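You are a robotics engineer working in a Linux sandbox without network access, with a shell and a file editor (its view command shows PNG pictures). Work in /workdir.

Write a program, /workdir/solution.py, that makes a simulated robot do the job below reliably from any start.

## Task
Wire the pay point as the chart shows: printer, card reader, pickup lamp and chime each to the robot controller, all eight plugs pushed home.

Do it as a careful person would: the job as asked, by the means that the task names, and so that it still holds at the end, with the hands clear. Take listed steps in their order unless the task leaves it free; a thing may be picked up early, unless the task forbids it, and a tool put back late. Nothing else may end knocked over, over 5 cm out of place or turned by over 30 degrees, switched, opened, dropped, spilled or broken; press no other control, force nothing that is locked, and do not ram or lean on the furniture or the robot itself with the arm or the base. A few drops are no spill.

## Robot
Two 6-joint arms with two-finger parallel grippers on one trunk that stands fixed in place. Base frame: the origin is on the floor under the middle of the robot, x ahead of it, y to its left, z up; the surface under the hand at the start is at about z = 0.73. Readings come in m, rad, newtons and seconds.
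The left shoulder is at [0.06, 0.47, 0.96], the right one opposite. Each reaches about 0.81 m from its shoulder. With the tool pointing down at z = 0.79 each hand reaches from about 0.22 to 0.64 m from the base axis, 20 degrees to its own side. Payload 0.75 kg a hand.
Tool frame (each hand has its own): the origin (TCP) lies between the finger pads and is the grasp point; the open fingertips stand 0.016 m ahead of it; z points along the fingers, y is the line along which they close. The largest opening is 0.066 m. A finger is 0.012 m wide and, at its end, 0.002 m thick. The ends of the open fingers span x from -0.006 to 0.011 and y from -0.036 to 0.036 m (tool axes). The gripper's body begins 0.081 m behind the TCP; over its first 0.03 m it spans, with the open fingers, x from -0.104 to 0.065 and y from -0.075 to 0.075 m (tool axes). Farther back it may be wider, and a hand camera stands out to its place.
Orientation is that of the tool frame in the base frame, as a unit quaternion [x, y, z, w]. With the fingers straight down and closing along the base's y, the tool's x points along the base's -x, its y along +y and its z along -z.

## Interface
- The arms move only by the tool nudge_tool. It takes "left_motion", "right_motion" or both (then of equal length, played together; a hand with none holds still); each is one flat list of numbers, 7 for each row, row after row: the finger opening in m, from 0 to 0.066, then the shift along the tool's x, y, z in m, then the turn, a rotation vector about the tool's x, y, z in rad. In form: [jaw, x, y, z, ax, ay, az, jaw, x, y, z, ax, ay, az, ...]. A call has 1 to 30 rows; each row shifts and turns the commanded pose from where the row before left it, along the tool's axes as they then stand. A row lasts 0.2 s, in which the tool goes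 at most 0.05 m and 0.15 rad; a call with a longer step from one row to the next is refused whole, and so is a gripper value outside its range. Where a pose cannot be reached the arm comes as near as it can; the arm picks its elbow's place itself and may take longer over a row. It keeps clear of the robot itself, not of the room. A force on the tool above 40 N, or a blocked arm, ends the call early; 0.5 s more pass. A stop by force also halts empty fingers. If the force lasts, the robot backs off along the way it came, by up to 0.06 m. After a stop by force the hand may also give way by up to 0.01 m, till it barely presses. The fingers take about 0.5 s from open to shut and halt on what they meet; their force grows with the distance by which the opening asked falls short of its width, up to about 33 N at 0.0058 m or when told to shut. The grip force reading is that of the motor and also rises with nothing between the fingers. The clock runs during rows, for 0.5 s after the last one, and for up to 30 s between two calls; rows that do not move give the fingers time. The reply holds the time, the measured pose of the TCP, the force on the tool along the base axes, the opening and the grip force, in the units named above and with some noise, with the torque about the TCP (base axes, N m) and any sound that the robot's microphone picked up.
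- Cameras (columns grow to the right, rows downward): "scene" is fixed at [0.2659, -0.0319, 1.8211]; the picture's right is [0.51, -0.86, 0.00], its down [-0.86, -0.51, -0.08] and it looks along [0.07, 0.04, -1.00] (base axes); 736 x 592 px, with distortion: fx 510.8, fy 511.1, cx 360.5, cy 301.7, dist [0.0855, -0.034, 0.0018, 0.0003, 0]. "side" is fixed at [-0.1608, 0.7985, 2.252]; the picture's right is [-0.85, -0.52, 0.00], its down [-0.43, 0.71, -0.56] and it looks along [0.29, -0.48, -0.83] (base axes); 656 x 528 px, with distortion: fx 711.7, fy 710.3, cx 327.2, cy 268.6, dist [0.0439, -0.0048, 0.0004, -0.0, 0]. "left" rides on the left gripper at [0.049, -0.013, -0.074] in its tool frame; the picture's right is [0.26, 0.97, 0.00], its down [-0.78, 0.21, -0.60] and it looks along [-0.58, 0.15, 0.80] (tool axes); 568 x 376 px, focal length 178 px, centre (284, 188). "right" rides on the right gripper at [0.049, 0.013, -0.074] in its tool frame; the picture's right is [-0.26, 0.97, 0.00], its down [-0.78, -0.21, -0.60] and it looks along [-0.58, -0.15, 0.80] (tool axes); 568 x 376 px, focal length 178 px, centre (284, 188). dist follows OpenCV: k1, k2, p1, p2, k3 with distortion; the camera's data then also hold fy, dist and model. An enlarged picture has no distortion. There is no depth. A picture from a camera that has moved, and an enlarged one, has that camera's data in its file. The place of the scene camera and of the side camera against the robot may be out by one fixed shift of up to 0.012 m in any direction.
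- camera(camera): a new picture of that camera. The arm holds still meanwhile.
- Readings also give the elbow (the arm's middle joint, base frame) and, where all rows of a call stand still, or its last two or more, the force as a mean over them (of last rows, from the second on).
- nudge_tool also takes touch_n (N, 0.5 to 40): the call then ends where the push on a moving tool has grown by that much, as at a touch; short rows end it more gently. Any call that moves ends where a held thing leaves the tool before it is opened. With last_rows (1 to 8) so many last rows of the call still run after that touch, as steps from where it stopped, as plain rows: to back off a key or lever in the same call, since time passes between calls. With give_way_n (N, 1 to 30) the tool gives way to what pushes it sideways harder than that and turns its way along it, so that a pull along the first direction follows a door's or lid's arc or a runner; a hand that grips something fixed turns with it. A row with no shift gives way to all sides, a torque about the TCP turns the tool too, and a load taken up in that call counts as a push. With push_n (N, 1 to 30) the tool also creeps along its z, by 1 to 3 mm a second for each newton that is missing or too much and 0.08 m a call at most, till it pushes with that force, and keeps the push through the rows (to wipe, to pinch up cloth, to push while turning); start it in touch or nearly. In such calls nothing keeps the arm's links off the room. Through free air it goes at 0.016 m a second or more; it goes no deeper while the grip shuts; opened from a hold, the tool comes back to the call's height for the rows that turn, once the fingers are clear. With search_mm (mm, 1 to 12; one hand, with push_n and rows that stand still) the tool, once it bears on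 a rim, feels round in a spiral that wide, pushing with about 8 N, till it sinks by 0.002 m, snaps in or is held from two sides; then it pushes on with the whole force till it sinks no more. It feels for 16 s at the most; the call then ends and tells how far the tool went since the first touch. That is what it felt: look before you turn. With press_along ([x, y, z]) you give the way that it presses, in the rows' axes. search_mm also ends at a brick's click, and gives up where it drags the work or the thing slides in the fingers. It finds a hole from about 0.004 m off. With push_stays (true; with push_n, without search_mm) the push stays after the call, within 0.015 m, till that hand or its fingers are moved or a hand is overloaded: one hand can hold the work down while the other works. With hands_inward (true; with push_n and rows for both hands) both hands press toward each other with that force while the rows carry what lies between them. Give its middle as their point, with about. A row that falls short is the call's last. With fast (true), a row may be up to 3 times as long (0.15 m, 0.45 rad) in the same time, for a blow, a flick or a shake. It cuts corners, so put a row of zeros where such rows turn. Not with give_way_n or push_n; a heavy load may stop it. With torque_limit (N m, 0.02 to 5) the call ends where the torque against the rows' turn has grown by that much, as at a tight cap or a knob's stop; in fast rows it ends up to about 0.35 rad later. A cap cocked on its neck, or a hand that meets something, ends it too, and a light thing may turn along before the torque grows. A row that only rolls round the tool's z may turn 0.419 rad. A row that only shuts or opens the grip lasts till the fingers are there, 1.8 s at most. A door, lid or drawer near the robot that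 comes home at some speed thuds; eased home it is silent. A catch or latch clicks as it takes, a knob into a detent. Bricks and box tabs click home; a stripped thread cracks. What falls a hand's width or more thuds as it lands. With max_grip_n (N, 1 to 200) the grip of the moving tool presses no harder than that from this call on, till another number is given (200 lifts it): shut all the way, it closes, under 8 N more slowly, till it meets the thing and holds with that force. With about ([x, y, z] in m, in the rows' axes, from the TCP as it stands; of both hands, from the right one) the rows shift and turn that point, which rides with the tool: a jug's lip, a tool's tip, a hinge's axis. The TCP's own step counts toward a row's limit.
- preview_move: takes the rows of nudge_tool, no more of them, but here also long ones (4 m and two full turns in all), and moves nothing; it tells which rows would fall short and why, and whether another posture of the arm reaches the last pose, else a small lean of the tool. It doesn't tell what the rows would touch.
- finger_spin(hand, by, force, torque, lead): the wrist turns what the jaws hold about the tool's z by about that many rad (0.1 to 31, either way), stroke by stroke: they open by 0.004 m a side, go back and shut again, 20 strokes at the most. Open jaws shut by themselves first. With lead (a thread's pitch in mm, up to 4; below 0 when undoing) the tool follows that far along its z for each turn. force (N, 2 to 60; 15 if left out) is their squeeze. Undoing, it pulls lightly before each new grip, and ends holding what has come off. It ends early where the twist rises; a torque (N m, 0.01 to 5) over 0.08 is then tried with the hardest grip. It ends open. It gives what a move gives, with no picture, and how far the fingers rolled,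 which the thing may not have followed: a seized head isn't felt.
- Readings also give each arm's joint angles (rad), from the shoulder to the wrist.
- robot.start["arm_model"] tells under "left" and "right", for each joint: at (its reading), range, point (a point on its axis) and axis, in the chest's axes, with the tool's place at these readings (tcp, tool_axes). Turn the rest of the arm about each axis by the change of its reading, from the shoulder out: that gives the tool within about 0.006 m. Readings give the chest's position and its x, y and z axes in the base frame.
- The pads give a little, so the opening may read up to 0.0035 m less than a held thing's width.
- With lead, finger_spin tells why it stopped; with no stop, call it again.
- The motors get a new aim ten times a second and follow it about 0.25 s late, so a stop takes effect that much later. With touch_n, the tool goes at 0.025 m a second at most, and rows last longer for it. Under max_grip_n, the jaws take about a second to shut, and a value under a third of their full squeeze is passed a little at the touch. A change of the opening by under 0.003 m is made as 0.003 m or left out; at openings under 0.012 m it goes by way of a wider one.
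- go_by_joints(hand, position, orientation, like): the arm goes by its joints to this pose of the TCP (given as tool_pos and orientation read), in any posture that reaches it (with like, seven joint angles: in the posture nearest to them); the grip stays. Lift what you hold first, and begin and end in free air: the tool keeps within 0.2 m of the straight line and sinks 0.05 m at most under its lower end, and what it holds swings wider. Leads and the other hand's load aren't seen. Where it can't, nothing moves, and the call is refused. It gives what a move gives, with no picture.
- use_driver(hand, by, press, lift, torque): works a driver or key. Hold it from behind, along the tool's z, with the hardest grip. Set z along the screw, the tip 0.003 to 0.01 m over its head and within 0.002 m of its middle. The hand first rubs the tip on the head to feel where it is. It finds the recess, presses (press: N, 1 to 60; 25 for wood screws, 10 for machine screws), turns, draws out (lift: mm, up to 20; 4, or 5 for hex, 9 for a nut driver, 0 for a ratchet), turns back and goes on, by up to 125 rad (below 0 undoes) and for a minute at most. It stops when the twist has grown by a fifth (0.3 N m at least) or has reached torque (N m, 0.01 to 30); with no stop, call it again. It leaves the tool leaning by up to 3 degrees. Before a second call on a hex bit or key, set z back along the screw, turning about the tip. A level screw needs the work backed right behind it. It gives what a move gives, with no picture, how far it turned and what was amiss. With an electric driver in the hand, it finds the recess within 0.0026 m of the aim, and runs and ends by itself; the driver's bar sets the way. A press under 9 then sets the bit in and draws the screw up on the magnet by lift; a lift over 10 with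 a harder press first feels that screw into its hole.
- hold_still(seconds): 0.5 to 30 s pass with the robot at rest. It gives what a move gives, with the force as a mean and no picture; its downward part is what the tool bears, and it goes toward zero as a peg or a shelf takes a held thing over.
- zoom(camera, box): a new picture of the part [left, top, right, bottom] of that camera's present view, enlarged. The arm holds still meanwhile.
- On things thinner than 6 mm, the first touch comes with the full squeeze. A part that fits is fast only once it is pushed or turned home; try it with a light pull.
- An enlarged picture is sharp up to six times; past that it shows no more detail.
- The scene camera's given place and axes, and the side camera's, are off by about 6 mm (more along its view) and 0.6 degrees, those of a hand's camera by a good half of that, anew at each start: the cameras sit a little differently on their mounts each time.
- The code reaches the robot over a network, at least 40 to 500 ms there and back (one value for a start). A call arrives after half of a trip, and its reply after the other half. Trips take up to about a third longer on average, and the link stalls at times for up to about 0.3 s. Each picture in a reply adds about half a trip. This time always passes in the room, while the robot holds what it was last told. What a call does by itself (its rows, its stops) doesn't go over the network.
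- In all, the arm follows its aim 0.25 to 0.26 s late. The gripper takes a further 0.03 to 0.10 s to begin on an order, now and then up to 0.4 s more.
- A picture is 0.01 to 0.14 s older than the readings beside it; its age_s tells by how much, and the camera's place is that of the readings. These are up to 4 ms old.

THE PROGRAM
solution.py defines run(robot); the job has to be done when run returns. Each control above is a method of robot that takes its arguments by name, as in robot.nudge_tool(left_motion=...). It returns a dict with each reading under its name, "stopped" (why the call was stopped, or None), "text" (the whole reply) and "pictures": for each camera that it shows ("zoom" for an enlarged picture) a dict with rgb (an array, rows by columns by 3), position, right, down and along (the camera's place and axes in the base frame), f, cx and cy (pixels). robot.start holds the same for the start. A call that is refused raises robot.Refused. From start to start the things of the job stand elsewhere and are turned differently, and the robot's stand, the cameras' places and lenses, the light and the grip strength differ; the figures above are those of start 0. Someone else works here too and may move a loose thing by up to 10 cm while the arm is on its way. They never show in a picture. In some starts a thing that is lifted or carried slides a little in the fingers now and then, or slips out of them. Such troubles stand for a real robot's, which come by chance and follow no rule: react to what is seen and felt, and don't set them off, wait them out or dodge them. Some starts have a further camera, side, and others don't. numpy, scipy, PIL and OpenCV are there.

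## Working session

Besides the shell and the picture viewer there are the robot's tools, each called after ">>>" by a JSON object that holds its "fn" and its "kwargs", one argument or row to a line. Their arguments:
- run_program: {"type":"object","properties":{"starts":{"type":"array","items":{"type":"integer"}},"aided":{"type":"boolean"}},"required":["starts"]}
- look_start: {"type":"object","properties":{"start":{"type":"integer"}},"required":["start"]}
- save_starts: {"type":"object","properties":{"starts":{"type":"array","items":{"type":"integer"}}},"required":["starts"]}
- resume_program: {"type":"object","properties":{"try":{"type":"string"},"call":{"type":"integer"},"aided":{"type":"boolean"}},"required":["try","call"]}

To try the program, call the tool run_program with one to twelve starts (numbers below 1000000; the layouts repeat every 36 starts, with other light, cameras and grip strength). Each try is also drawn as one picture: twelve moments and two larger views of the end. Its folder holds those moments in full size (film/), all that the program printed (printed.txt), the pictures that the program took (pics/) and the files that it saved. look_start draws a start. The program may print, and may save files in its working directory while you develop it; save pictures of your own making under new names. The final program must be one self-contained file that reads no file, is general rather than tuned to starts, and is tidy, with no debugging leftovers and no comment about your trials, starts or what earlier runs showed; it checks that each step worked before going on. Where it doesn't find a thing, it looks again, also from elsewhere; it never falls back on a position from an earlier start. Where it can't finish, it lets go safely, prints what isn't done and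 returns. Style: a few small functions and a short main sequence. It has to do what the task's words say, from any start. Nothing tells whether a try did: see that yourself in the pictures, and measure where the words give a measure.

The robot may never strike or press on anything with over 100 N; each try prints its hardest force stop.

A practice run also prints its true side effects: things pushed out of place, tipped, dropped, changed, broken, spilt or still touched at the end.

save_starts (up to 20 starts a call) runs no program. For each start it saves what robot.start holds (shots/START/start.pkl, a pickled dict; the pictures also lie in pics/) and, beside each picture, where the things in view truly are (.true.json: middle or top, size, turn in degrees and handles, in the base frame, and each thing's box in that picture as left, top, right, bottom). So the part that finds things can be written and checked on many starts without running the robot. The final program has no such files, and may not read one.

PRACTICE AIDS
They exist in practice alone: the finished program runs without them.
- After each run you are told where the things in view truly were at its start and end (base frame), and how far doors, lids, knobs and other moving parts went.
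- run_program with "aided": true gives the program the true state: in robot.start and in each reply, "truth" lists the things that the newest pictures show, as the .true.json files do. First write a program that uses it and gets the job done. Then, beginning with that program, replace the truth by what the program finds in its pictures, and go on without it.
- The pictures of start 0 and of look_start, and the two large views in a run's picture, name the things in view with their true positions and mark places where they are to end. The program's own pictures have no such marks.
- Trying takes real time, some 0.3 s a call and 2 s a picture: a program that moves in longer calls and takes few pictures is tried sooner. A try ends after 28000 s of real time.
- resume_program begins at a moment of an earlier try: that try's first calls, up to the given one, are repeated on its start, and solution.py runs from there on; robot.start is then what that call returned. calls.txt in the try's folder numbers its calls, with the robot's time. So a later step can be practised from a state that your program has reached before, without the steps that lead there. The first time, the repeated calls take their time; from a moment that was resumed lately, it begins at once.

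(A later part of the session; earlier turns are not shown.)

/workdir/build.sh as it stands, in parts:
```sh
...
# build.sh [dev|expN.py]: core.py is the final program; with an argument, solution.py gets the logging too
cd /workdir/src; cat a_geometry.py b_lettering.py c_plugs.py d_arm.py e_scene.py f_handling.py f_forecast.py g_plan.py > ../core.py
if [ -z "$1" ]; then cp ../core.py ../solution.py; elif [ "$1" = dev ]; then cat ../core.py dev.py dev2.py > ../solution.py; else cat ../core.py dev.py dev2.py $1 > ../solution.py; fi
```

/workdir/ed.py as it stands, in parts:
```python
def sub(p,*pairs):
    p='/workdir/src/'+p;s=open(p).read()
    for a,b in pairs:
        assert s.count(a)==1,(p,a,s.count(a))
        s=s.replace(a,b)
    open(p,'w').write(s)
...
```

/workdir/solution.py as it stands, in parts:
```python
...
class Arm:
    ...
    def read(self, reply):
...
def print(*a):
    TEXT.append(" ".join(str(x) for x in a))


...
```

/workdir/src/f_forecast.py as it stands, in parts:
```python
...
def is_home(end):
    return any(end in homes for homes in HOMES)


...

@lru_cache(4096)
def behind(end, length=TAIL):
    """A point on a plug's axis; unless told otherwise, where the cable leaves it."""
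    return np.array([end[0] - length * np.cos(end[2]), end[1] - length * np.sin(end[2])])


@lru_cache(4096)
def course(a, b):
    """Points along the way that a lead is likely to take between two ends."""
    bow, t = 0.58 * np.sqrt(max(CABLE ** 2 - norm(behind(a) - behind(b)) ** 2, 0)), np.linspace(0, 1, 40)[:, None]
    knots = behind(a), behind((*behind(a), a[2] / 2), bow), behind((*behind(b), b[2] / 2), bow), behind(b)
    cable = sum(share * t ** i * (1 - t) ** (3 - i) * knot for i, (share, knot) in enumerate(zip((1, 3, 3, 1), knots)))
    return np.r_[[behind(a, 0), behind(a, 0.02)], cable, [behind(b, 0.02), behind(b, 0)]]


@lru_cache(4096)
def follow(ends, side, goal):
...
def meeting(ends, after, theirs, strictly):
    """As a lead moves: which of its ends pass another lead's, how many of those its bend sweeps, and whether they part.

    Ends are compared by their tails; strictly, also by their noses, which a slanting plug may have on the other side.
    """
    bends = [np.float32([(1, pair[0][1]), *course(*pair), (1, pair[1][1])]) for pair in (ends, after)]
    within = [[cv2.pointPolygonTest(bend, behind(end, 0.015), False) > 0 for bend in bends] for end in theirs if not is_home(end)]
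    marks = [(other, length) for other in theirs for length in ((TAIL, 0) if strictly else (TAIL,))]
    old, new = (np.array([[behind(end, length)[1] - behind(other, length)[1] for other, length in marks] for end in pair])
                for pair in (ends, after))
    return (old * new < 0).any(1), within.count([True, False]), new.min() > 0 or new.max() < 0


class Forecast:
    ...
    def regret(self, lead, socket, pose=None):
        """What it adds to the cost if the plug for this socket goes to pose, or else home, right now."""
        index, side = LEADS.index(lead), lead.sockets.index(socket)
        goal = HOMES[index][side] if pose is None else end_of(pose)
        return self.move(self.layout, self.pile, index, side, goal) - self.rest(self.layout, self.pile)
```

View /workdir/v/a.png

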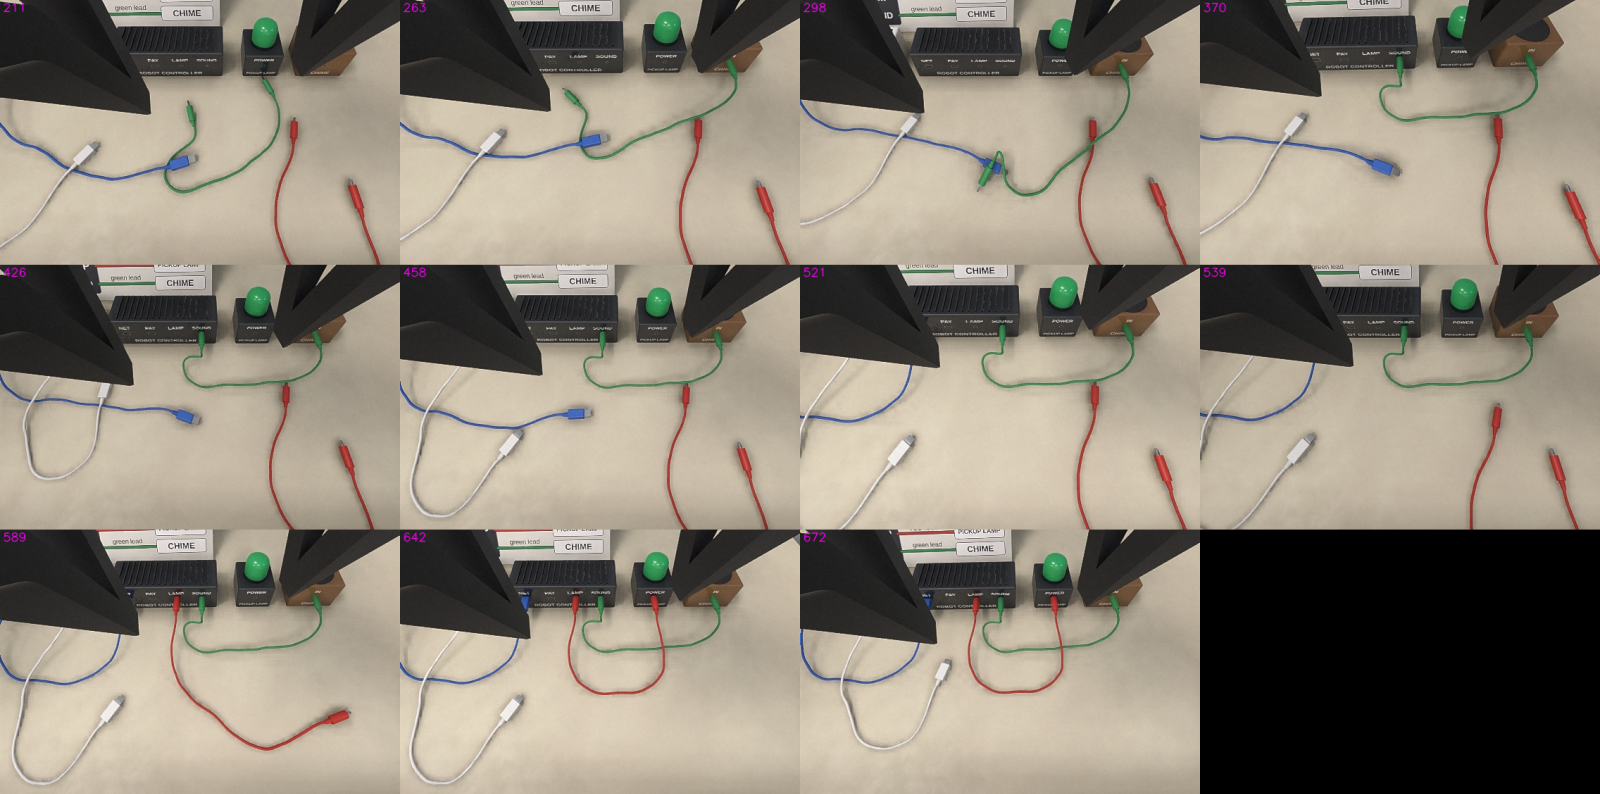

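```bash
cd /workdir && ./sh.sh 21 209; echo; ./sh.sh 19 173; cat t44.py; cat src/e_scene.py
```

```text
    b:-80 88 -25-149 -62 -24C g:-72 -43 23-14 -198 21 w:-60 255 -9-30 415 -11 r:-103 -242 -12-138 -403 -11
tug n27 R -76 -218 -170 [-0.08 0.06 0.]
    b:-81 88 -24-150 -61 -31C g:-72 -43 21-53 -42 84 w:-61 254 -10-29 415 -9 r:-138 -403 -12-103 -242 -12
tug n55 R -65 -104 -110 [-0.04 -0.06 0.]
    b:-151 -61 -31C-80 87 -24 g:-71 -43 19-85 -98 80 w:-29 416 -9-60 254 -9 r:-103 -242 -12-138 -404 -12
relay n80 L white -60 254 -9 -200 116 0 tilt 10
    b:-151 -61 -31C-81 88 -24 g:-72 -43 20-85 -98 79 w:-195 100 -21-84 377 27 r:-103 -242 -11-138 -404 -12
plug_in n110 R green -72 -43 20 SOUND tilt 22
    b:-157 -79 -41-80 87 -25 g:-83 -98 74 w:-195 100 -22-83 375 26 r:-138 -404 -12-103 -242 -12
plug_in n167 L white -83 375 26 reader DATA tilt 32
    b:-80 88 -24-132 -64 -30 g:-83 -98 74 w:-195 91 -27 r:-103 -242 -12-138 -403 -11
plug_in n219 L blue -80 88 -24 printer NET tilt 22
    b:-138 -60 -73C g:-76 -102 61 w:-128 114 -27 r:-103 -242 -13-138 -404 -12
relay n274 R red -103 -242 -13 -200 -26 0 tilt 10
    b:-138 -60 -73C g:-76 -102 61 w:-129 114 -27 r:-201 -14 26-167 -355 -46
plug_in n306 R green -76 -102 61 chime IN tilt 22
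    b:-103 -78 -77C w:-99 105 -18 r:-200 -15 26-167 -355 -46
plug_in n358 R red -167 -355 -46 lamp POWER tilt 22
    b:-104 -77 -77C w:-99 105 -18 r:-201 -8 43
relay n402 L white -99 105 -18 -165 26 0 tilt 10
    b:-98 -74 -74C w:-141 5 -30 r:-201 -8 43
tug n433 R -111 -20 100 [-0.04 0.06 0.]
    b:-129 -9 -73C w:-140 5 -27C r:-201 -9 43
plug_in n463 R red -201 -9 43 LAMP tilt 22
    b:-129 -7 -70C w:-142 4 -31C
plug_in n511 L blue -129 -7 -70 NET tilt 32
    w:-148 45 -25
plug_in n570 R white -148 45 -25 PAY tilt 38

    b:-148 -62 -24-80 87 -24 g:-72 -44 21-14 -198 21 w:-30 415 -11-59 255 -9 r:-103 -242 -12-137 -403 -12
relay n28 L blue -80 87 -24 -165 233 0 tilt 10
    b:-162 238 20-149 -62 -29C g:-72 -45 21-14 -198 21 w:-30 415 -10-59 255 -7 r:-103 -242 -12-137 -404 -12
relay n57 R red -137 -404 -12 -200 -311 0 tilt 10
    b:-162 239 20-149 -61 -27C g:-72 -44 21-14 -198 21 w:-30 415 -9-61 254 -10 r:-203 -310 2-103 -243 -14
relay n85 R green -72 -44 21 -95 -138 0 tilt 10
    b:-163 239 30-162 -97 -35C g:-92 -142 -7-26 -138 52 w:-29 415 -9-59 255 -8 r:-203 -310 1-103 -242 -14
tug n115 R -78 -195 -150 [0. -0.06 0.]
    b:-163 239 30-161 -97 -31C g:-81 -143 -7-19 -196 49 w:-60 253 -12-30 416 -9 r:-203 -310 0-104 -242 -15C
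relay n138 L white -60 253 -12 -95 26 0 tilt 22
    b:-163 239 32-162 -97 -34C g:-81 -145 -13-19 -196 49 w:-91 15 -18-80 346 46 r:-203 -310 1-104 -242 -16C
plug_in n167 L white -80 346 46 reader DATA tilt 32
    b:-163 239 32-161 -97 -31C g:-81 -143 -7-19 -196 49 w:-93 15 -18 r:-203 -310 1-104 -242 -16C
plug_in n220 R white -93 15 -18 PAY tilt 32
    b:-163 239 32-162 -97 -34C g:-81 -145 -13-19 -195 50 r:-203 -310 0-104 -242 -16C
relay n271 R green -19 -195 50 -165 -257 0 tilt 32
    b:-163 239 32-162 -98 -40C g:-170 -257 1-82 -144 -3 r:-104 -243 -17-202 -310 1
plug_in n300 R green -170 -257 1 chime IN tilt 22
    b:-163 -112 -37C-163 239 33 g:-69 -144 -2 r:-202 -310 1-104 -242 -17C
relay n349 R green -69 -144 -2 -130 -168 0 tilt 10
    b:-163 239 36-195 -139 -50C g:-102 -166 -3 r:-104 -242 -16-202 -310 1
relay n378 L blue -163 239 36 -95 263 0 tilt 10
    b:-197 -136 -80C-94 269 30 g:-99 -164 -5 r:-202 -309 1-104 -242 -16C
relay n407 R green -99 -164 -5 -165 -168 0 tilt 10
    b:-216 -148 -81C-96 266 39 g:-121 -166 0 r:-104 -242 -16-202 -310 1
tug n433 R -225 -95 100 [0. 0.06 0.]
    b:-215 -86 -74-93 264 17 g:-121 -168 0 r:-104 -243 -17-202 -310 2
plug_in n458 L blue -215 -86 -74 NET tilt 32
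    b:-93 263 4 g:-121 -167 1 r:-203 -310 0-104 -242 -16
plug_in n513 L blue -93 263 4 printer NET tilt 22
    g:-121 -168 0 r:-104 -243 -17-202 -309 1
plug_in n565 R red -104 -243 -17 LAMP tilt 22
    g:-90 -172 -43 r:-198 -328 -60
plug_in n606 R green -90 -172 -43 SOUND tilt 22
    r:-199 -333 -78
plug_in n661 R red -199 -333 -78 lamp POWER tilt 22
# decisions of two planners on logged surveys: t43.py old.py runs...
from ld import *
import core as S,sys,glob,re,geo,importlib,pickle,os
from multiprocessing import Pool
O=importlib.import_module(sys.argv[1]);cv2.setNumThreads(1)
F=S.Faces()
def P(p): return "(%d %d)" % (p[0, 3] * 1000, p[1, 3] * 1000)
def decide(M,R,plugged,sc=None):
    class R_: start=START
    arms=[]
    for k in (0,2):
        r=R[k];a=M.Arm(R_,r['side'],F);a.belief,a.cov,a.mount=r['belief'].copy(),r['cov'].copy(),r['mount'];arms.append(a)
    w=M.Wiring(arms)
    if sc is None: w.scene=M.Scene([mk(r,M) for r in R]);pile=w.scene.pile()
    else:
        m=dict(zip(O.LEADS,M.LEADS));w.scene=s=M.Scene.__new__(M.Scene);s.views=[(v,{m[l]:t for l,t in d.items()}) for v,d in sc.views]
        s.bold={m[l]:t for l,t in sc.bold.items()};s.plugs={m[l]:t for l,t in sc.plugs.items()};pile=frozenset((m[a],m[b]) for a,b in sc.pile())
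    w.scene.pile=lambda:pile
    w.plugged={s:M.home(s) for s in plugged};w.share_out()
    T=sorted([(c,n,s,a) for l in M.LEADS for s in l.sockets if s not in plugged for c,n,a in w.options(l,s)],key=lambda o:o[0])
    if not T: return w.scene,'-',''
    c,n,s,a=T[0]
    return w.scene,'%s %s%s'%(n,s.replace('controller ','').split()[-1]+'p'*('printer' in s),P(a.args[2]) if n in('move','part') else ''),' '.join(sorted(a.colour[0]+'>'+b.colour[0] for a,b in pile))
def same(R,plugged,sc):
    res=[]
    for M in (O,S):
        m=dict(zip(O.LEADS,M.LEADS));w=M.Wiring([]);w.scene=s=M.Scene.__new__(M.Scene);s.views=[(v,{m[l]:t for l,t in d.items()}) for v,d in sc.views]
        s.bold={m[l]:t for l,t in sc.bold.items()};s.plugs={m[l]:t for l,t in sc.plugs.items()};pile=frozenset((m[a],m[b]) for a,b in sc.pile());s.pile=lambda:pile
        w.plugged={s:M.home(s) for s in plugged};w.share_out()
        res.append([w.forecast.regret(l,s) for l in M.LEADS for s in l.sockets if s in w.loose])
    return np.allclose(*res,atol=0.03)
START=geo.start(0)
def job(d):
    run,s=map(int,re.search(r'(\d+)_start(\d+)',d).groups());V=views(load(run,s),'survey');out=[]
    I=[(int(m[1]),m[2],m[3]!='None') for m in re.finditer(r'INSPECT n(\d+) (\w+ \w+) (None|\[)',open(d[:-3]+'txt').read())]
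    for k in range(min(len(V)//4,9)):
        R=V[4*k:4*k+4];st={so:ok for n,so,ok in I if n<R[0]['view']};pl=[so for so in st if st[so]]
        if len(pl)>5: break
        pile=[m[2] for m in re.finditer(r'SURVEY n(\d+).*\nPILE(.*)rest',open(d[:-3]+'txt').read())][k]
        if not re.search('[bw]>[gr]|[gr]>[bw]',pile): continue
        sc=O.Scene([mk(r,O) for r in R]);p_=sc.pile();sc.pile=lambda:p_
        if same(R,pl,sc): print(end='.',flush=True);continue
        sc,a,pile=decide(O,R,pl);b=decide(S,R,pl,sc)[1]
        print('\n%2d %d %d k%d [%s] %s -> %s'%(s%36,run,s,k,pile,a,b),flush=True)
    return k
D={}
for d in sorted(glob.glob('runs/0[123][0-9]_start*/log.pkl')):
    run,s=map(int,re.search(r'(\d+)_start(\d+)',d).groups())
    if run>=15 and run not in(23,26,27): D[s%36]=d
D=[D[k] for k in sorted(D,key=lambda k:(k!=10,k))]
print(sum(Pool(2).map(job,D,1)),'surveys')


# ---------------------------------------------------------------- the table

# Opposite corners of printer, reader, controller, lamp, the lamp's dome and chime.
BOXES = MM * np.array([[(0, 266, 0), (90, 382, 92)], [(0, 152, 0), (76, 230, 72)], [(0, -110, 0), (72, 110, 80)],
                       [(0, -228, 0), (72, -154, 73)], [(11, -216, 73), (61, -166, 129)], [(0, -365, 0), (72, -269, 78)]])
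CHART = MM * np.array([(90, -400, 0), (300, 400, 300)])


def grid(*axes):
    return np.stack(np.meshgrid(*axes, indexing="ij"), -1).reshape(-1, len(axes))


def boost(image):
    """Scales a map of one colour so that the cable, which may be faint in it, shows in full."""
    thin = cv2.morphologyEx(image, cv2.MORPH_TOPHAT, np.ones((7, 7)))
    crest = thin[(thin > 0.2) & (thin >= np.minimum(cv2.dilate(thin, np.ones((1, 5))), cv2.dilate(thin, np.ones((5, 1)))))]
    return np.minimum(image / max(np.median(crest), 0.35), 1) if len(crest) > 80 else image


def tints(view):
    """For each lead, how much each pixel has its colour; not a number where the table is hidden."""
    smooth = cv2.GaussianBlur(view.rgb, (0, 0), 0.7)
    hidden = cv2.dilate(shade(view, view.hidden + [grid(*box.T) for box in [*BOXES, CHART]]), np.ones((3, 3)))
    maps = {lead: lead.likeness(smooth, view.table) * (1 - hidden) for lead in LEADS}
    # Metal tips and the fringe of the blue lead look white, too.
    maps[WHITE] *= 1 - cv2.dilate(maps[BLUE], np.ones((7, 7)))
    _, labels, stats, _ = cv2.connectedComponentsWithStats(np.uint8(maps[WHITE] > 0.45))
    maps[WHITE] *= (np.hypot(*stats[:, 2:4].T) > 26)[labels]
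    return {lead: np.where(hidden, np.float32("nan"), image if lead is WHITE else boost(image)) for lead, image in maps.items()}


def find_plugs(view, lead, tint):
    """What looks like this lead's plugs, lying on the table in a picture, each with a score."""
    corner = np.array([0.12, 0.62, lead.height / 2])
    plan = view.flatten(np.nan_to_num(tint), corner, -Y * MM, -X * MM, (1240, 460))
    blobs = cv2.morphologyEx(np.uint8(plan > 0.5), cv2.MORPH_OPEN, cv2.getStructuringElement(cv2.MORPH_ELLIPSE, (9, 9)))
    _, _, stats, middles = cv2.connectedComponentsWithStats(cv2.dilate(blobs, np.ones((7, 7))))
    half, side = lead.length / 2, lead.width / 2 + 0.008
    probes = np.array([(x, y, 1) for x in np.linspace(-half, half, 5) * 0.9 for y in (-0.003, 0.003)]
                      + [(-half - x, 0, 1.5) for x in (0.006, 0.01, 0.014, 0.018)]
                      + [(half + x, 0, -1) for x in (0.016, 0.02, 0.024)]
                      + [(x, y, -0.7) for x in (-half, 0, half) for y in (-side, side)])
    for area, (column, row) in zip(stats[1:, cv2.CC_STAT_AREA], middles[1:]):
        if 0.9 < area * MM * MM / (lead.length * lead.width) < 5:
            poses = [frame(corner - [row * MM, column * MM, 0], Z * a) for a in np.radians(np.arange(0, 360, 4))]
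            points = np.array([carry(pose, probes * [1, 1, 0]) for pose in poses])
            scores = sample(plan, (corner - points)[..., 1::-1] / MM) @ probes[:, 2] / 16
            best = np.convolve(np.tile(scores, 3), np.ones(5), "same")[90:180].argmax()
            if scores[best] > 0.45:
                pose, quality = fit_plug(view, lead, poses[best] @ frame(X * half), LYING[0])
                yield scores[best] + quality, pose


class Scene:
    """The table as the hand cameras see it from above."""

    def __init__(self, views):
        self.views = [(view, tints(view)) for view in views]
        self.bold = {lead: [cv2.dilate(np.nan_to_num(maps[lead]), np.ones((4, 4))) + 0 * maps[lead] for _, maps in self.views]
                     for lead in LEADS}
        self.plugs = {lead: self.lying(lead) for lead in LEADS}

    def shows(self, lead, points):
        """From 0 to 1, how much all the pictures that see a point have the lead's colour there."""
        values = []
        for (view, _), image in zip(self.views, self.bold[lead]):
            pixels = view.project(points).clip(0, np.subtract(view.grey.shape[::-1], 1)).round().astype(int)
            values.append(np.where(view.sees(points), image[pixels[..., 1], pixels[..., 0]], np.nan))
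        return np.nan_to_num(np.fmin.reduce(values))

    def lying(self, lead):
        """The lead's plugs that lie on the table, the clearest first."""
        found, plugs = [plug for view, maps in self.views for plug in find_plugs(view, lead, maps[lead])], []
        for score, pose in sorted(found, key=lambda plug: -plug[0]):
            body = carry(pose, grid(np.arange(-27, 0, 3), [0], [0]) * MM)
            apart = all(norm(body[4] - carry(other, X * -0.015)) > 0.012 for other in plugs)
            if score > 1.15 and apart and self.shows(lead, body).mean() > 0.5:
                plugs.append(pose)
        return plugs[:2]

    def covered(self, lead, pose, back=-26, front=-4, others=LEADS):
        """Whether another lead lies or hangs where the fingers come down beside a plug's pose."""
        side = lead.width / MM / 2 + 12
        points = carry(pose, grid(np.arange(back, front, 3), np.arange(-side, side, 3), np.arange(2, 46, 3) - lead.height / MM / 2) * MM)
        return any((self.shows(other, points) > 0.5).sum() > 5 for other in others if other is not lead)

    def breaks(self, upper, lower):
        """In how many pixels one lead breaks the line of another."""
        turns, count = np.linspace(0, np.pi, 24, endpoint=False), 0
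        steps = (np.c_[np.cos(turns), np.sin(turns)][:, None] * np.arange(7, 14, 2)[:, None]).reshape(-1, 2)
        for _, maps in self.views:
            line = np.nan_to_num(maps[lower])
            above = cv2.dilate(np.nan_to_num(maps[upper]), np.ones((13, 13) if upper is WHITE else (1, 1))) > 0.5
            gaps = np.argwhere(above & (maps[lower] < 0.3) & (cv2.dilate(line, np.ones((17, 17))) > 0.5))
            if len(gaps):
                sides = [sample(line, gaps[:, None, ::-1] + way * steps).reshape(len(gaps), 24, -1).mean(-1) for way in (-1, 1)]
                count += (np.minimum(*sides).max(1) - line[tuple(gaps.T)] > 0.45).sum()
        return count

    def pile(self):
        """The pairs of leads of which the first lies on the second."""
        counts = {pair: self.breaks(*pair) for pair in permutations(LEADS, 2)}
        return frozenset(pair for pair, count in counts.items() if count > 2 + counts[pair[::-1]] / 3)

    def cable(self, lead):
        """Poses, like those of a plug, by which the fingers would grip a bare stretch of the lead's cable."""
        points = grid(np.arange(-280, -20, 3), np.arange(-620, 620, 3), [2.5]) * MM
        points = points[self.shows(lead, points) > 0.5]
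        turns = [frame(turn=Z * a) for a in np.radians(np.arange(-90, 90, 10))]
        probes = np.r_[grid(np.arange(-16, 17, 4), [0], [0]), grid([-8, 0, 8], [-12, -9, 9, 12], [0])] * MM
        values = self.shows(lead, points[:, None, None] + np.array([carry(turn, probes) for turn in turns]))
        scores = values[..., :9].mean(-1) - values[..., 9:].max(-1)
        return [frame([x, y, lead.height / 2]) @ turns[np.convolve(np.tile(row, 3), np.ones(3), "same")[18:36].argmax()]
                @ frame(X * 0.014) for (x, y, _), row in zip(points, scores) if row.max() > 0.55]
```

```bash
cd /workdir && cp -r src src_030 && ./build.sh && cp solution.py final_030.py && python - <<'E'
from ed import *
sub('f_forecast.py',
('''@lru_cache(4096)
def meeting(ends, after, theirs, strictly):
    """As a lead moves: which of its ends pass another lead's, how many of those its bend sweeps, and whether they part.

    Ends are compared by their tails; strictly, also by their noses, which a slanting plug may have on the other side.
    """
    bends = [np.float32([(1, pair[0][1]), *course(*pair), (1, pair[1][1])]) for pair in (ends, after)]
    within = [[cv2.pointPolygonTest(bend, behind(end, 0.015), False) > 0 for bend in bends] for end in theirs if not is_home(end)]
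''','''@lru_cache(4096)
def encloses(ends, end):
    """Whether a plug is in a lead's bend."""
    bend = np.float32([(1, ends[0][1]), *course(*ends), (1, ends[1][1])])
    return cv2.pointPolygonTest(bend, behind(end, 0.015), False) > 0


@lru_cache(4096)
def meeting(ends, after, theirs, strictly):
    """As a lead moves: which of its ends pass another lead's, how many of those its bend sweeps, and whether they part.

    Ends are compared by their tails; strictly, also by their noses, and by whether they enter or leave the other's bend.
    """
    swept = sum(encloses(ends, end) and not encloses(after, end) for end in theirs if not is_home(end))
    crossing = [strictly and encloses(theirs, old) != encloses(theirs, new) for old, new in zip(ends, after)]
'''),
('''    return (old * new < 0).any(1), within.count([True, False]), new.min() > 0 or new.max() < 0''',
'''    return (old * new < 0).any(1) | crossing, swept, new.min() > 0 or new.max() < 0'''))
E
./build.sh dev; sed -n 50,78p src/f_forecast.py
python - <<'E'
s=open('/workdir/t44.py').read()
s=s[:s.index('D={}')]+'''D=[f'runs/{r:03d}_start{s}/log.pkl' for r,s in [(30,749),(30,785),(30,766),(30,802),(30,763),(30,752),(30,740),(30,744),(21,209)]]
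print(sum(Pool(4).map(job,D,1)),'surveys')
'''
s=s.replace("res.append([w.forecast.regret(l,s) for l in M.LEADS for s in l.sockets if s in w.loose])\n    return np.allclose(*res,atol=0.03)","res.append(0)\n    return False")
open('/workdir/t45.py','w').write(s)
E
nproc; timeout 560 python t45.py final_030
```

```text
    return (other, goal) if side else (goal, other), looped + excess * (40 if fixed else 1.5)


@lru_cache(4096)
def encloses(ends, end):
    """Whether a plug is in a lead's bend."""
    bend = np.float32([(1, ends[0][1]), *course(*ends), (1, ends[1][1])])
    return cv2.pointPolygonTest(bend, behind(end, 0.015), False) > 0


@lru_cache(4096)
def meeting(ends, after, theirs, strictly):
    """As a lead moves: which of its ends pass another lead's, how many of those its bend sweeps, and whether they part.

    Ends are compared by their tails; strictly, also by their noses, and by whether they enter or leave the other's bend.
    """
    swept = sum(encloses(ends, end) and not encloses(after, end) for end in theirs if not is_home(end))
    crossing = [strictly and encloses(theirs, old) != encloses(theirs, new) for old, new in zip(ends, after)]
    marks = [(other, length) for other in theirs for length in ((TAIL, 0) if strictly else (TAIL,))]
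    old, new = (np.array([[behind(end, length)[1] - behind(other, length)[1] for other, length in marks] for end in pair])
                for pair in (ends, after))
    return (old * new < 0).any(1) | crossing, swept, new.min() > 0 or new.max() < 0


class Forecast:
    """Reckons how much the leads will be in each other's way, whichever plug is moved next.

    A layout holds the ends of all leads; a pile holds pairs of leads, of which the first lies on the second.
    """
2

10 30 802 k0 [g>b r>g] free IN -> free IN

10 30 766 k0 [g>b r>g] free IN -> free IN

29 30 785 k0 [b>g] move NETp(-165 233) -> move NETp(-165 233)

29 30 749 k0 [b>g] move NETp(-165 233) -> move NETp(-165 233)

10 30 802 k1 [g>b r>g] free IN -> free IN

10 30 766 k1 [g>b r>g] free IN -> free IN

29 30 785 k1 [b>g] move NETp(-200 203) -> move NETp(-200 203)

29 30 749 k1 [b>g] move POWER(-200 -311) -> move POWER(-200 -311)

10 30 802 k2 [g>b r>g] move LAMP(-200 -86) -> move LAMP(-200 -86)

10 30 766 k2 [g>b r>g] move PAY(-200 116) -> move PAY(-200 116)

10 30 766 k3 [g>b r>g w>b] move LAMP(-200 -86) -> move LAMP(-200 -86)

29 30 785 k2 [b>g] move NETp(-200 203) -> move NETp(-200 203)

29 30 749 k2 [b>g] move PAY(-200 116) -> move PAY(-200 116)

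10 30 802 k3 [g>b] move PAY(-200 116) -> move PAY(-200 116)

29 30 749 k3 [b>g] move NETp(-95 263) -> move NETp(-95 263)

10 30 766 k4 [g>b] plug DATA -> plug DATA

29 30 785 k3 [b>g] move NETp(-130 233) -> move NETp(-130 233)

10 30 802 k4 [g>b] plug DATA -> plug DATA

29 30 749 k4 [b>g b>w w>b] move PAY(-95 26) -> move PAY(-95 26)

10 30 766 k5 [g>b w>b] plug POWER -> plug POWER

29 30 785 k4 [b>g] move NETp(-165 263) -> move NETp(-165 263)

10 30 802 k5 [g>b w>b] plug POWER -> plug POWER

29 30 749 k5 [b>g b>w w>b] move SOUND(-200 -48) -> free PAY

29 30 749 k6 [b>g b>w g>b g>r w>b] free SOUND -> free SOUND

10 30 766 k6 [g>b r>g w>b] plug NETp -> plug NETp

10 30 802 k6 [g>b r>g w>b] move IN(-165 -197) -> move IN(-165 -197)

29 30 785 k5 [b>g b>w w>b] move PAY(-130 56) -> move PAY(-130 56)
```

```bash
cd /workdir && pkill -f t45.py; md5sum solution.py
```

```text
ee5bffc77ca7012d709e99e879a58084  solution.py
```

>>> {"fn": "run_program", "kwargs": {
  "starts": [821,857,893,838,874,799,788,780]
}}

```text
start 821: the program ran to its end; ended at 1655 s after 743 calls; force stops 0; side effects: none; picture: runs/031_start821/film.png
truly, at the start (base frame, m): blue lead middle [0.31, 0.016, 0.733]; blue plug middle [0.379, -0.107, 0.737], turned -115.0 degrees; blue plug middle [0.447, 0.043, 0.737], turned -115.0 degrees; white lead middle [0.37, 0.306, 0.733]; white plug middle [0.464, 0.205, 0.736], turned -101.0 degrees; white plug middle [0.495, 0.366, 0.736], turned -101.0 degrees; red lead middle [0.296, -0.345, 0.733]; red plug middle [0.423, -0.288, 0.736], turned -102.0 degrees; red plug middle [0.388, -0.448, 0.736], turned -102.0 degrees; green lead middle [0.384, -0.167, 0.733]; green plug middle [0.456, -0.099, 0.736], turned -69.0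 degrees; green plug middle [0.514, -0.252, 0.736], turned -68.0 degrees
truly, at the end (base frame, m): blue lead middle [0.427, 0.146, 0.745]; blue plug middle [0.526, 0.028, 0.771], turned -89.0 degrees; blue plug middle [0.526, 0.272, 0.772], turned -90.0 degrees; white lead middle [0.416, 0.059, 0.749]; white plug middle [0.525, -0.024, 0.772], turned -90.0 degrees; white plug middle [0.524, 0.14, 0.772], turned -90.0 degrees; red lead middle [0.416, -0.156, 0.749]; red plug middle [0.525, -0.076, 0.772], turned -90.0 degrees; red plug middle [0.525, -0.24, 0.772], turned -90.0 degrees; green lead middle [0.436, -0.217, 0.75]; green plug middle [0.527, -0.128, 0.772], turned -90.0 degrees; green plug middle [0.527, -0.365, 0.772], turned -90.0 degrees
All eight plugs are home. 16 steps 0 troubles

start 857: the program ran to its end; ended at 1528 s after 719 calls; force stops 0; side effects: none; picture: runs/031_start857/film.png
truly, at the start (base frame, m): blue lead middle [0.31, 0.016, 0.733]; blue plug middle [0.379, -0.107, 0.737], turned -115.0 degrees; blue plug middle [0.447, 0.043, 0.737], turned -115.0 degrees; white lead middle [0.37, 0.306, 0.733]; white plug middle [0.464, 0.205, 0.736], turned -101.0 degrees; white plug middle [0.495, 0.366, 0.736], turned -101.0 degrees; red lead middle [0.296, -0.345, 0.733]; red plug middle [0.423, -0.288, 0.736], turned -102.0 degrees; red plug middle [0.388, -0.448, 0.736], turned -102.0 degrees; green lead middle [0.384, -0.167, 0.733]; green plug middle [0.456, -0.099, 0.736], turned -69.0 degrees; green plug middle [0.514, -0.252, 0.736], turned -68.0 degrees
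truly, at the end (base frame, m): blue lead middle [0.425, 0.15, 0.748]; blue plug middle [0.526, 0.028, 0.772], turned -90.0 degrees; blue plug middle [0.526, 0.272, 0.772], turned -90.0 degrees; white lead middle [0.416, 0.059, 0.75]; white plug middle [0.525, -0.024, 0.772], turned -90.0 degrees; white plug middle [0.525, 0.14, 0.772], turned -90.0 degrees; red lead middle [0.416, -0.161, 0.746]; red plug middle [0.524, -0.076, 0.771], turned -91.0 degrees; red plug middle [0.525, -0.24, 0.772], turned -90.0 degrees; green lead middle [0.436, -0.216, 0.754]; green plug middle [0.527, -0.128, 0.772], turned -90.0 degrees; green plug middle [0.527, -0.365, 0.772], turned -90.0 degrees
All eight plugs are home. 15 steps 0 troubles

start 893: the program ran to its end; ended at 1651 s after 800 calls; force stops 0; side effects: none; picture: runs/031_start893/film.png
truly, at the start (base frame, m): blue lead middle [0.31, 0.016, 0.733]; blue plug middle [0.379, -0.107, 0.737], turned -115.0 degrees; blue plug middle [0.447, 0.043, 0.737], turned -115.0 degrees; white lead middle [0.37, 0.306, 0.733]; white plug middle [0.464, 0.205, 0.736], turned -101.0 degrees; white plug middle [0.495, 0.366, 0.736], turned -101.0 degrees; red lead middle [0.296, -0.345, 0.733]; red plug middle [0.423, -0.288, 0.736], turned -102.0 degrees; red plug middle [0.388, -0.448, 0.736], turned -102.0 degrees; green lead middle [0.384, -0.167, 0.733]; green plug middle [0.456, -0.099, 0.736], turned -69.0 degrees; green plug middle [0.514, -0.252, 0.736], turned -68.0 degrees
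truly, at the end (base frame, m): blue lead middle [0.425, 0.148, 0.747]; blue plug middle [0.526, 0.028, 0.772], turned -90.0 degrees; blue plug middle [0.526, 0.272, 0.772], turned -90.0 degrees; white lead middle [0.416, 0.058, 0.749]; white plug middle [0.525, -0.024, 0.772], turned -90.0 degrees; white plug middle [0.524, 0.14, 0.772], turned -90.0 degrees; red lead middle [0.415, -0.16, 0.747]; red plug middle [0.525, -0.076, 0.771], turned -91.0 degrees; red plug middle [0.525, -0.24, 0.772], turned -90.0 degrees; green lead middle [0.44, -0.214, 0.748]; green plug middle [0.527, -0.128, 0.772], turned -90.0 degrees; green plug middle [0.527, -0.365, 0.772], turned -91.0 degrees
All eight plugs are home. 16 steps 1 troubles

start 838: the program ran to its end; ended at 1449 s after 699 calls; force stops 0; side effects: none; picture: runs/031_start838/film.png
truly, at the start (base frame, m): blue lead middle [0.382, -0.042, 0.733]; blue plug middle [0.503, -0.113, 0.737], turned -84.0 degrees; blue plug middle [0.487, 0.051, 0.737], turned -84.0 degrees; white lead middle [0.37, 0.264, 0.733]; white plug middle [0.497, 0.208, 0.736], turned -77.0 degrees; white plug middle [0.461, 0.368, 0.736], turned -77.0 degrees; red lead middle [0.268, -0.287, 0.734]; red plug middle [0.384, -0.211, 0.737], turned -92.0 degrees; red plug middle [0.376, -0.374, 0.736], turned -93.0 degrees; green lead middle [0.372, -0.233, 0.733]; green plug middle [0.432, -0.105, 0.736], turned -60.0 degrees; green plug middle [0.512, -0.249, 0.736], turned -61.0 degrees; wiring chart middle [0.742, -0.101, 0.863], turned -94.0 degrees
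truly, at the end (base frame, m): blue lead middle [0.424, 0.146, 0.751]; blue plug middle [0.527, 0.028, 0.772], turned -90.0 degrees; blue plug middle [0.527, 0.272, 0.772], turned -90.0 degrees; white lead middle [0.416, 0.061, 0.749]; white plug middle [0.524, -0.024, 0.773], turned -90.0 degrees; white plug middle [0.524, 0.14, 0.772], turned -90.0 degrees; red lead middle [0.416, -0.16, 0.747]; red plug middle [0.524, -0.076, 0.771], turned -91.0 degrees; red plug middle [0.525, -0.24, 0.772], turned -90.0 degrees; green lead middle [0.422, -0.246, 0.752]; green plug middle [0.527, -0.128, 0.772], turned -90.0 degrees; green plug middle [0.527, -0.365, 0.772], turned -90.0 degrees
All eight plugs are home. 15 steps 0 troubles

start 874: the program ran to its end; ended at 1645 s after 784 calls; force stops 0; side effects: none; picture: runs/031_start874/film.png
truly, at the start (base frame, m): blue lead middle [0.382, -0.042, 0.733]; blue plug middle [0.503, -0.112, 0.737], turned -84.0 degrees; blue plug middle [0.487, 0.051, 0.737], turned -84.0 degrees; white lead middle [0.37, 0.264, 0.733]; white plug middle [0.497, 0.208, 0.736], turned -77.0 degrees; white plug middle [0.461, 0.368, 0.736], turned -77.0 degrees; red lead middle [0.268, -0.287, 0.734]; red plug middle [0.384, -0.211, 0.737], turned -92.0 degrees; red plug middle [0.376, -0.373, 0.736], turned -93.0 degrees; green lead middle [0.372, -0.233, 0.733]; green plug middle [0.432, -0.105, 0.736], turned -60.0 degrees; green plug middle [0.512, -0.249, 0.736], turned -61.0 degrees
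truly, at the end (base frame, m): blue lead middle [0.426, 0.143, 0.75]; blue plug middle [0.526, 0.028, 0.772], turned -90.0 degrees; blue plug middle [0.526, 0.272, 0.772], turned -90.0 degrees; white lead middle [0.416, 0.065, 0.748]; white plug middle [0.524, -0.024, 0.771], turned -90.0 degrees; white plug middle [0.524, 0.14, 0.772], turned -90.0 degrees; red lead middle [0.416, -0.156, 0.749]; red plug middle [0.525, -0.076, 0.772], turned -90.0 degrees; red plug middle [0.525, -0.24, 0.772], turned -90.0 degrees; green lead middle [0.422, -0.243, 0.75]; green plug middle [0.527, -0.128, 0.772], turned -90.0 degrees; green plug middle [0.527, -0.365, 0.772], turned -90.0 degrees
All eight plugs are home. 17 steps 0 troubles

start 799: the program ran to its end; ended at 1677 s after 728 calls; force stops 0; side effects: none; picture: runs/031_start799/film.png
truly, at the start (base frame, m): blue lead middle [0.372, -0.017, 0.733]; blue plug middle [0.486, -0.098, 0.737], turned -90.0 degrees; blue plug middle [0.485, 0.066, 0.737], turned -87.0 degrees; white lead middle [0.279, 0.321, 0.733]; white plug middle [0.324, 0.19, 0.736], turned -125.0 degrees; white plug middle [0.417, 0.325, 0.736], turned -125.0 degrees; red lead middle [0.434, -0.403, 0.733]; red plug middle [0.509, -0.287, 0.736], turned -69.0 degrees; red plug middle [0.568, -0.44, 0.736], turned -69.0 degrees; green lead middle [0.354, -0.07, 0.733]; green plug middle [0.459, 0.015, 0.736], turned -87.0 degrees; green plug middle [0.478, -0.147, 0.736], turned -89.0 degrees
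truly, at the end (base frame, m): blue lead middle [0.427, 0.146, 0.747]; blue plug middle [0.526, 0.028, 0.772], turned -90.0 degrees; blue plug middle [0.526, 0.272, 0.772], turned -90.0 degrees; white lead middle [0.416, 0.059, 0.75]; white plug middle [0.525, -0.024, 0.772], turned -90.0 degrees; white plug middle [0.524, 0.14, 0.772], turned -90.0 degrees; red lead middle [0.416, -0.159, 0.748]; red plug middle [0.525, -0.076, 0.771], turned -91.0 degrees; red plug middle [0.525, -0.24, 0.772], turned -90.0 degrees; green lead middle [0.423, -0.24, 0.747]; green plug middle [0.527, -0.128, 0.772], turned -90.0 degrees; green plug middle [0.527, -0.365, 0.772], turned -90.0 degrees
All eight plugs are home. 16 steps 0 troubles

start 788: the program ran to its end; ended at 1239 s after 618 calls; force stops 0; side effects: none; picture: runs/031_start788/film.png
truly, at the start (base frame, m): blue lead middle [0.353, -0.026, 0.733]; blue plug middle [0.436, -0.139, 0.737], turned -108.0 degrees; blue plug middle [0.486, 0.017, 0.737], turned -108.0 degrees; white lead middle [0.323, 0.311, 0.733]; white plug middle [0.393, 0.191, 0.736], turned -114.0 degrees; white plug middle [0.458, 0.342, 0.736], turned -114.0 degrees; red lead middle [0.426, -0.392, 0.733]; red plug middle [0.529, -0.3, 0.736], turned -85.0 degrees; red plug middle [0.545, -0.463, 0.736], turned -85.0 degrees; green lead middle [0.33, -0.144, 0.734]; green plug middle [0.455, -0.081, 0.736], turned -99.0 degrees; green plug middle [0.43, -0.243, 0.736], turned -99.0 degrees
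truly, at the end (base frame, m): blue lead middle [0.424, 0.146, 0.75]; blue plug middle [0.527, 0.028, 0.772], turned -90.0 degrees; blue plug middle [0.526, 0.272, 0.772], turned -90.0 degrees; white lead middle [0.416, 0.064, 0.749]; white plug middle [0.524, -0.024, 0.772], turned -90.0 degrees; white plug middle [0.524, 0.14, 0.772], turned -90.0 degrees; red lead middle [0.416, -0.159, 0.748]; red plug middle [0.525, -0.076, 0.772], turned -90.0 degrees; red plug middle [0.525, -0.24, 0.772], turned -90.0 degrees; green lead middle [0.424, -0.245, 0.748]; green plug middle [0.527, -0.128, 0.772], turned -90.0 degrees; green plug middle [0.527, -0.365, 0.772], turned -90.0 degrees
All eight plugs are home. 12 steps 0 troubles

start 780: the program ran to its end; ended at 1341 s after 571 calls; force stops 0; side effects: none; picture: runs/031_start780/film.png
truly, at the start (base frame, m): blue lead middle [0.306, 0.003, 0.734]; blue plug middle [0.389, -0.111, 0.737], turned -110.0 degrees; blue plug middle [0.439, 0.045, 0.737], turned -108.0 degrees; white lead middle [0.417, 0.367, 0.733]; white plug middle [0.473, 0.24, 0.736], turned -120.0 degrees; white plug middle [0.555, 0.383, 0.736], turned -120.0 degrees; red lead middle [0.256, -0.18, 0.734]; red plug middle [0.393, -0.177, 0.736], turned -124.0 degrees; red plug middle [0.301, -0.312, 0.736], turned -126.0 degrees; green lead middle [0.35, -0.153, 0.733]; green plug middle [0.472, -0.083, 0.736], turned -96.0 degrees; green plug middle [0.456, -0.246, 0.736], turned -96.0 degrees; wiring chart middle [0.752, -0.037, 0.863], turned -86.0 degrees
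truly, at the end (base frame, m): blue lead middle [0.425, 0.15, 0.748]; blue plug middle [0.527, 0.028, 0.772], turned -90.0 degrees; blue plug middle [0.527, 0.272, 0.772], turned -90.0 degrees; white lead middle [0.416, 0.059, 0.749]; white plug middle [0.524, -0.024, 0.772], turned -90.0 degrees; white plug middle [0.524, 0.14, 0.772], turned -90.0 degrees; red lead middle [0.416, -0.159, 0.748]; red plug middle [0.525, -0.076, 0.772], turned -91.0 degrees; red plug middle [0.525, -0.24, 0.771], turned -90.0 degrees; green lead middle [0.424, -0.246, 0.748]; green plug middle [0.527, -0.128, 0.772], turned -90.0 degrees; green plug middle [0.527, -0.365, 0.772], turned -90.0 degrees
All eight plugs are home. 11 steps 0 troubles
```

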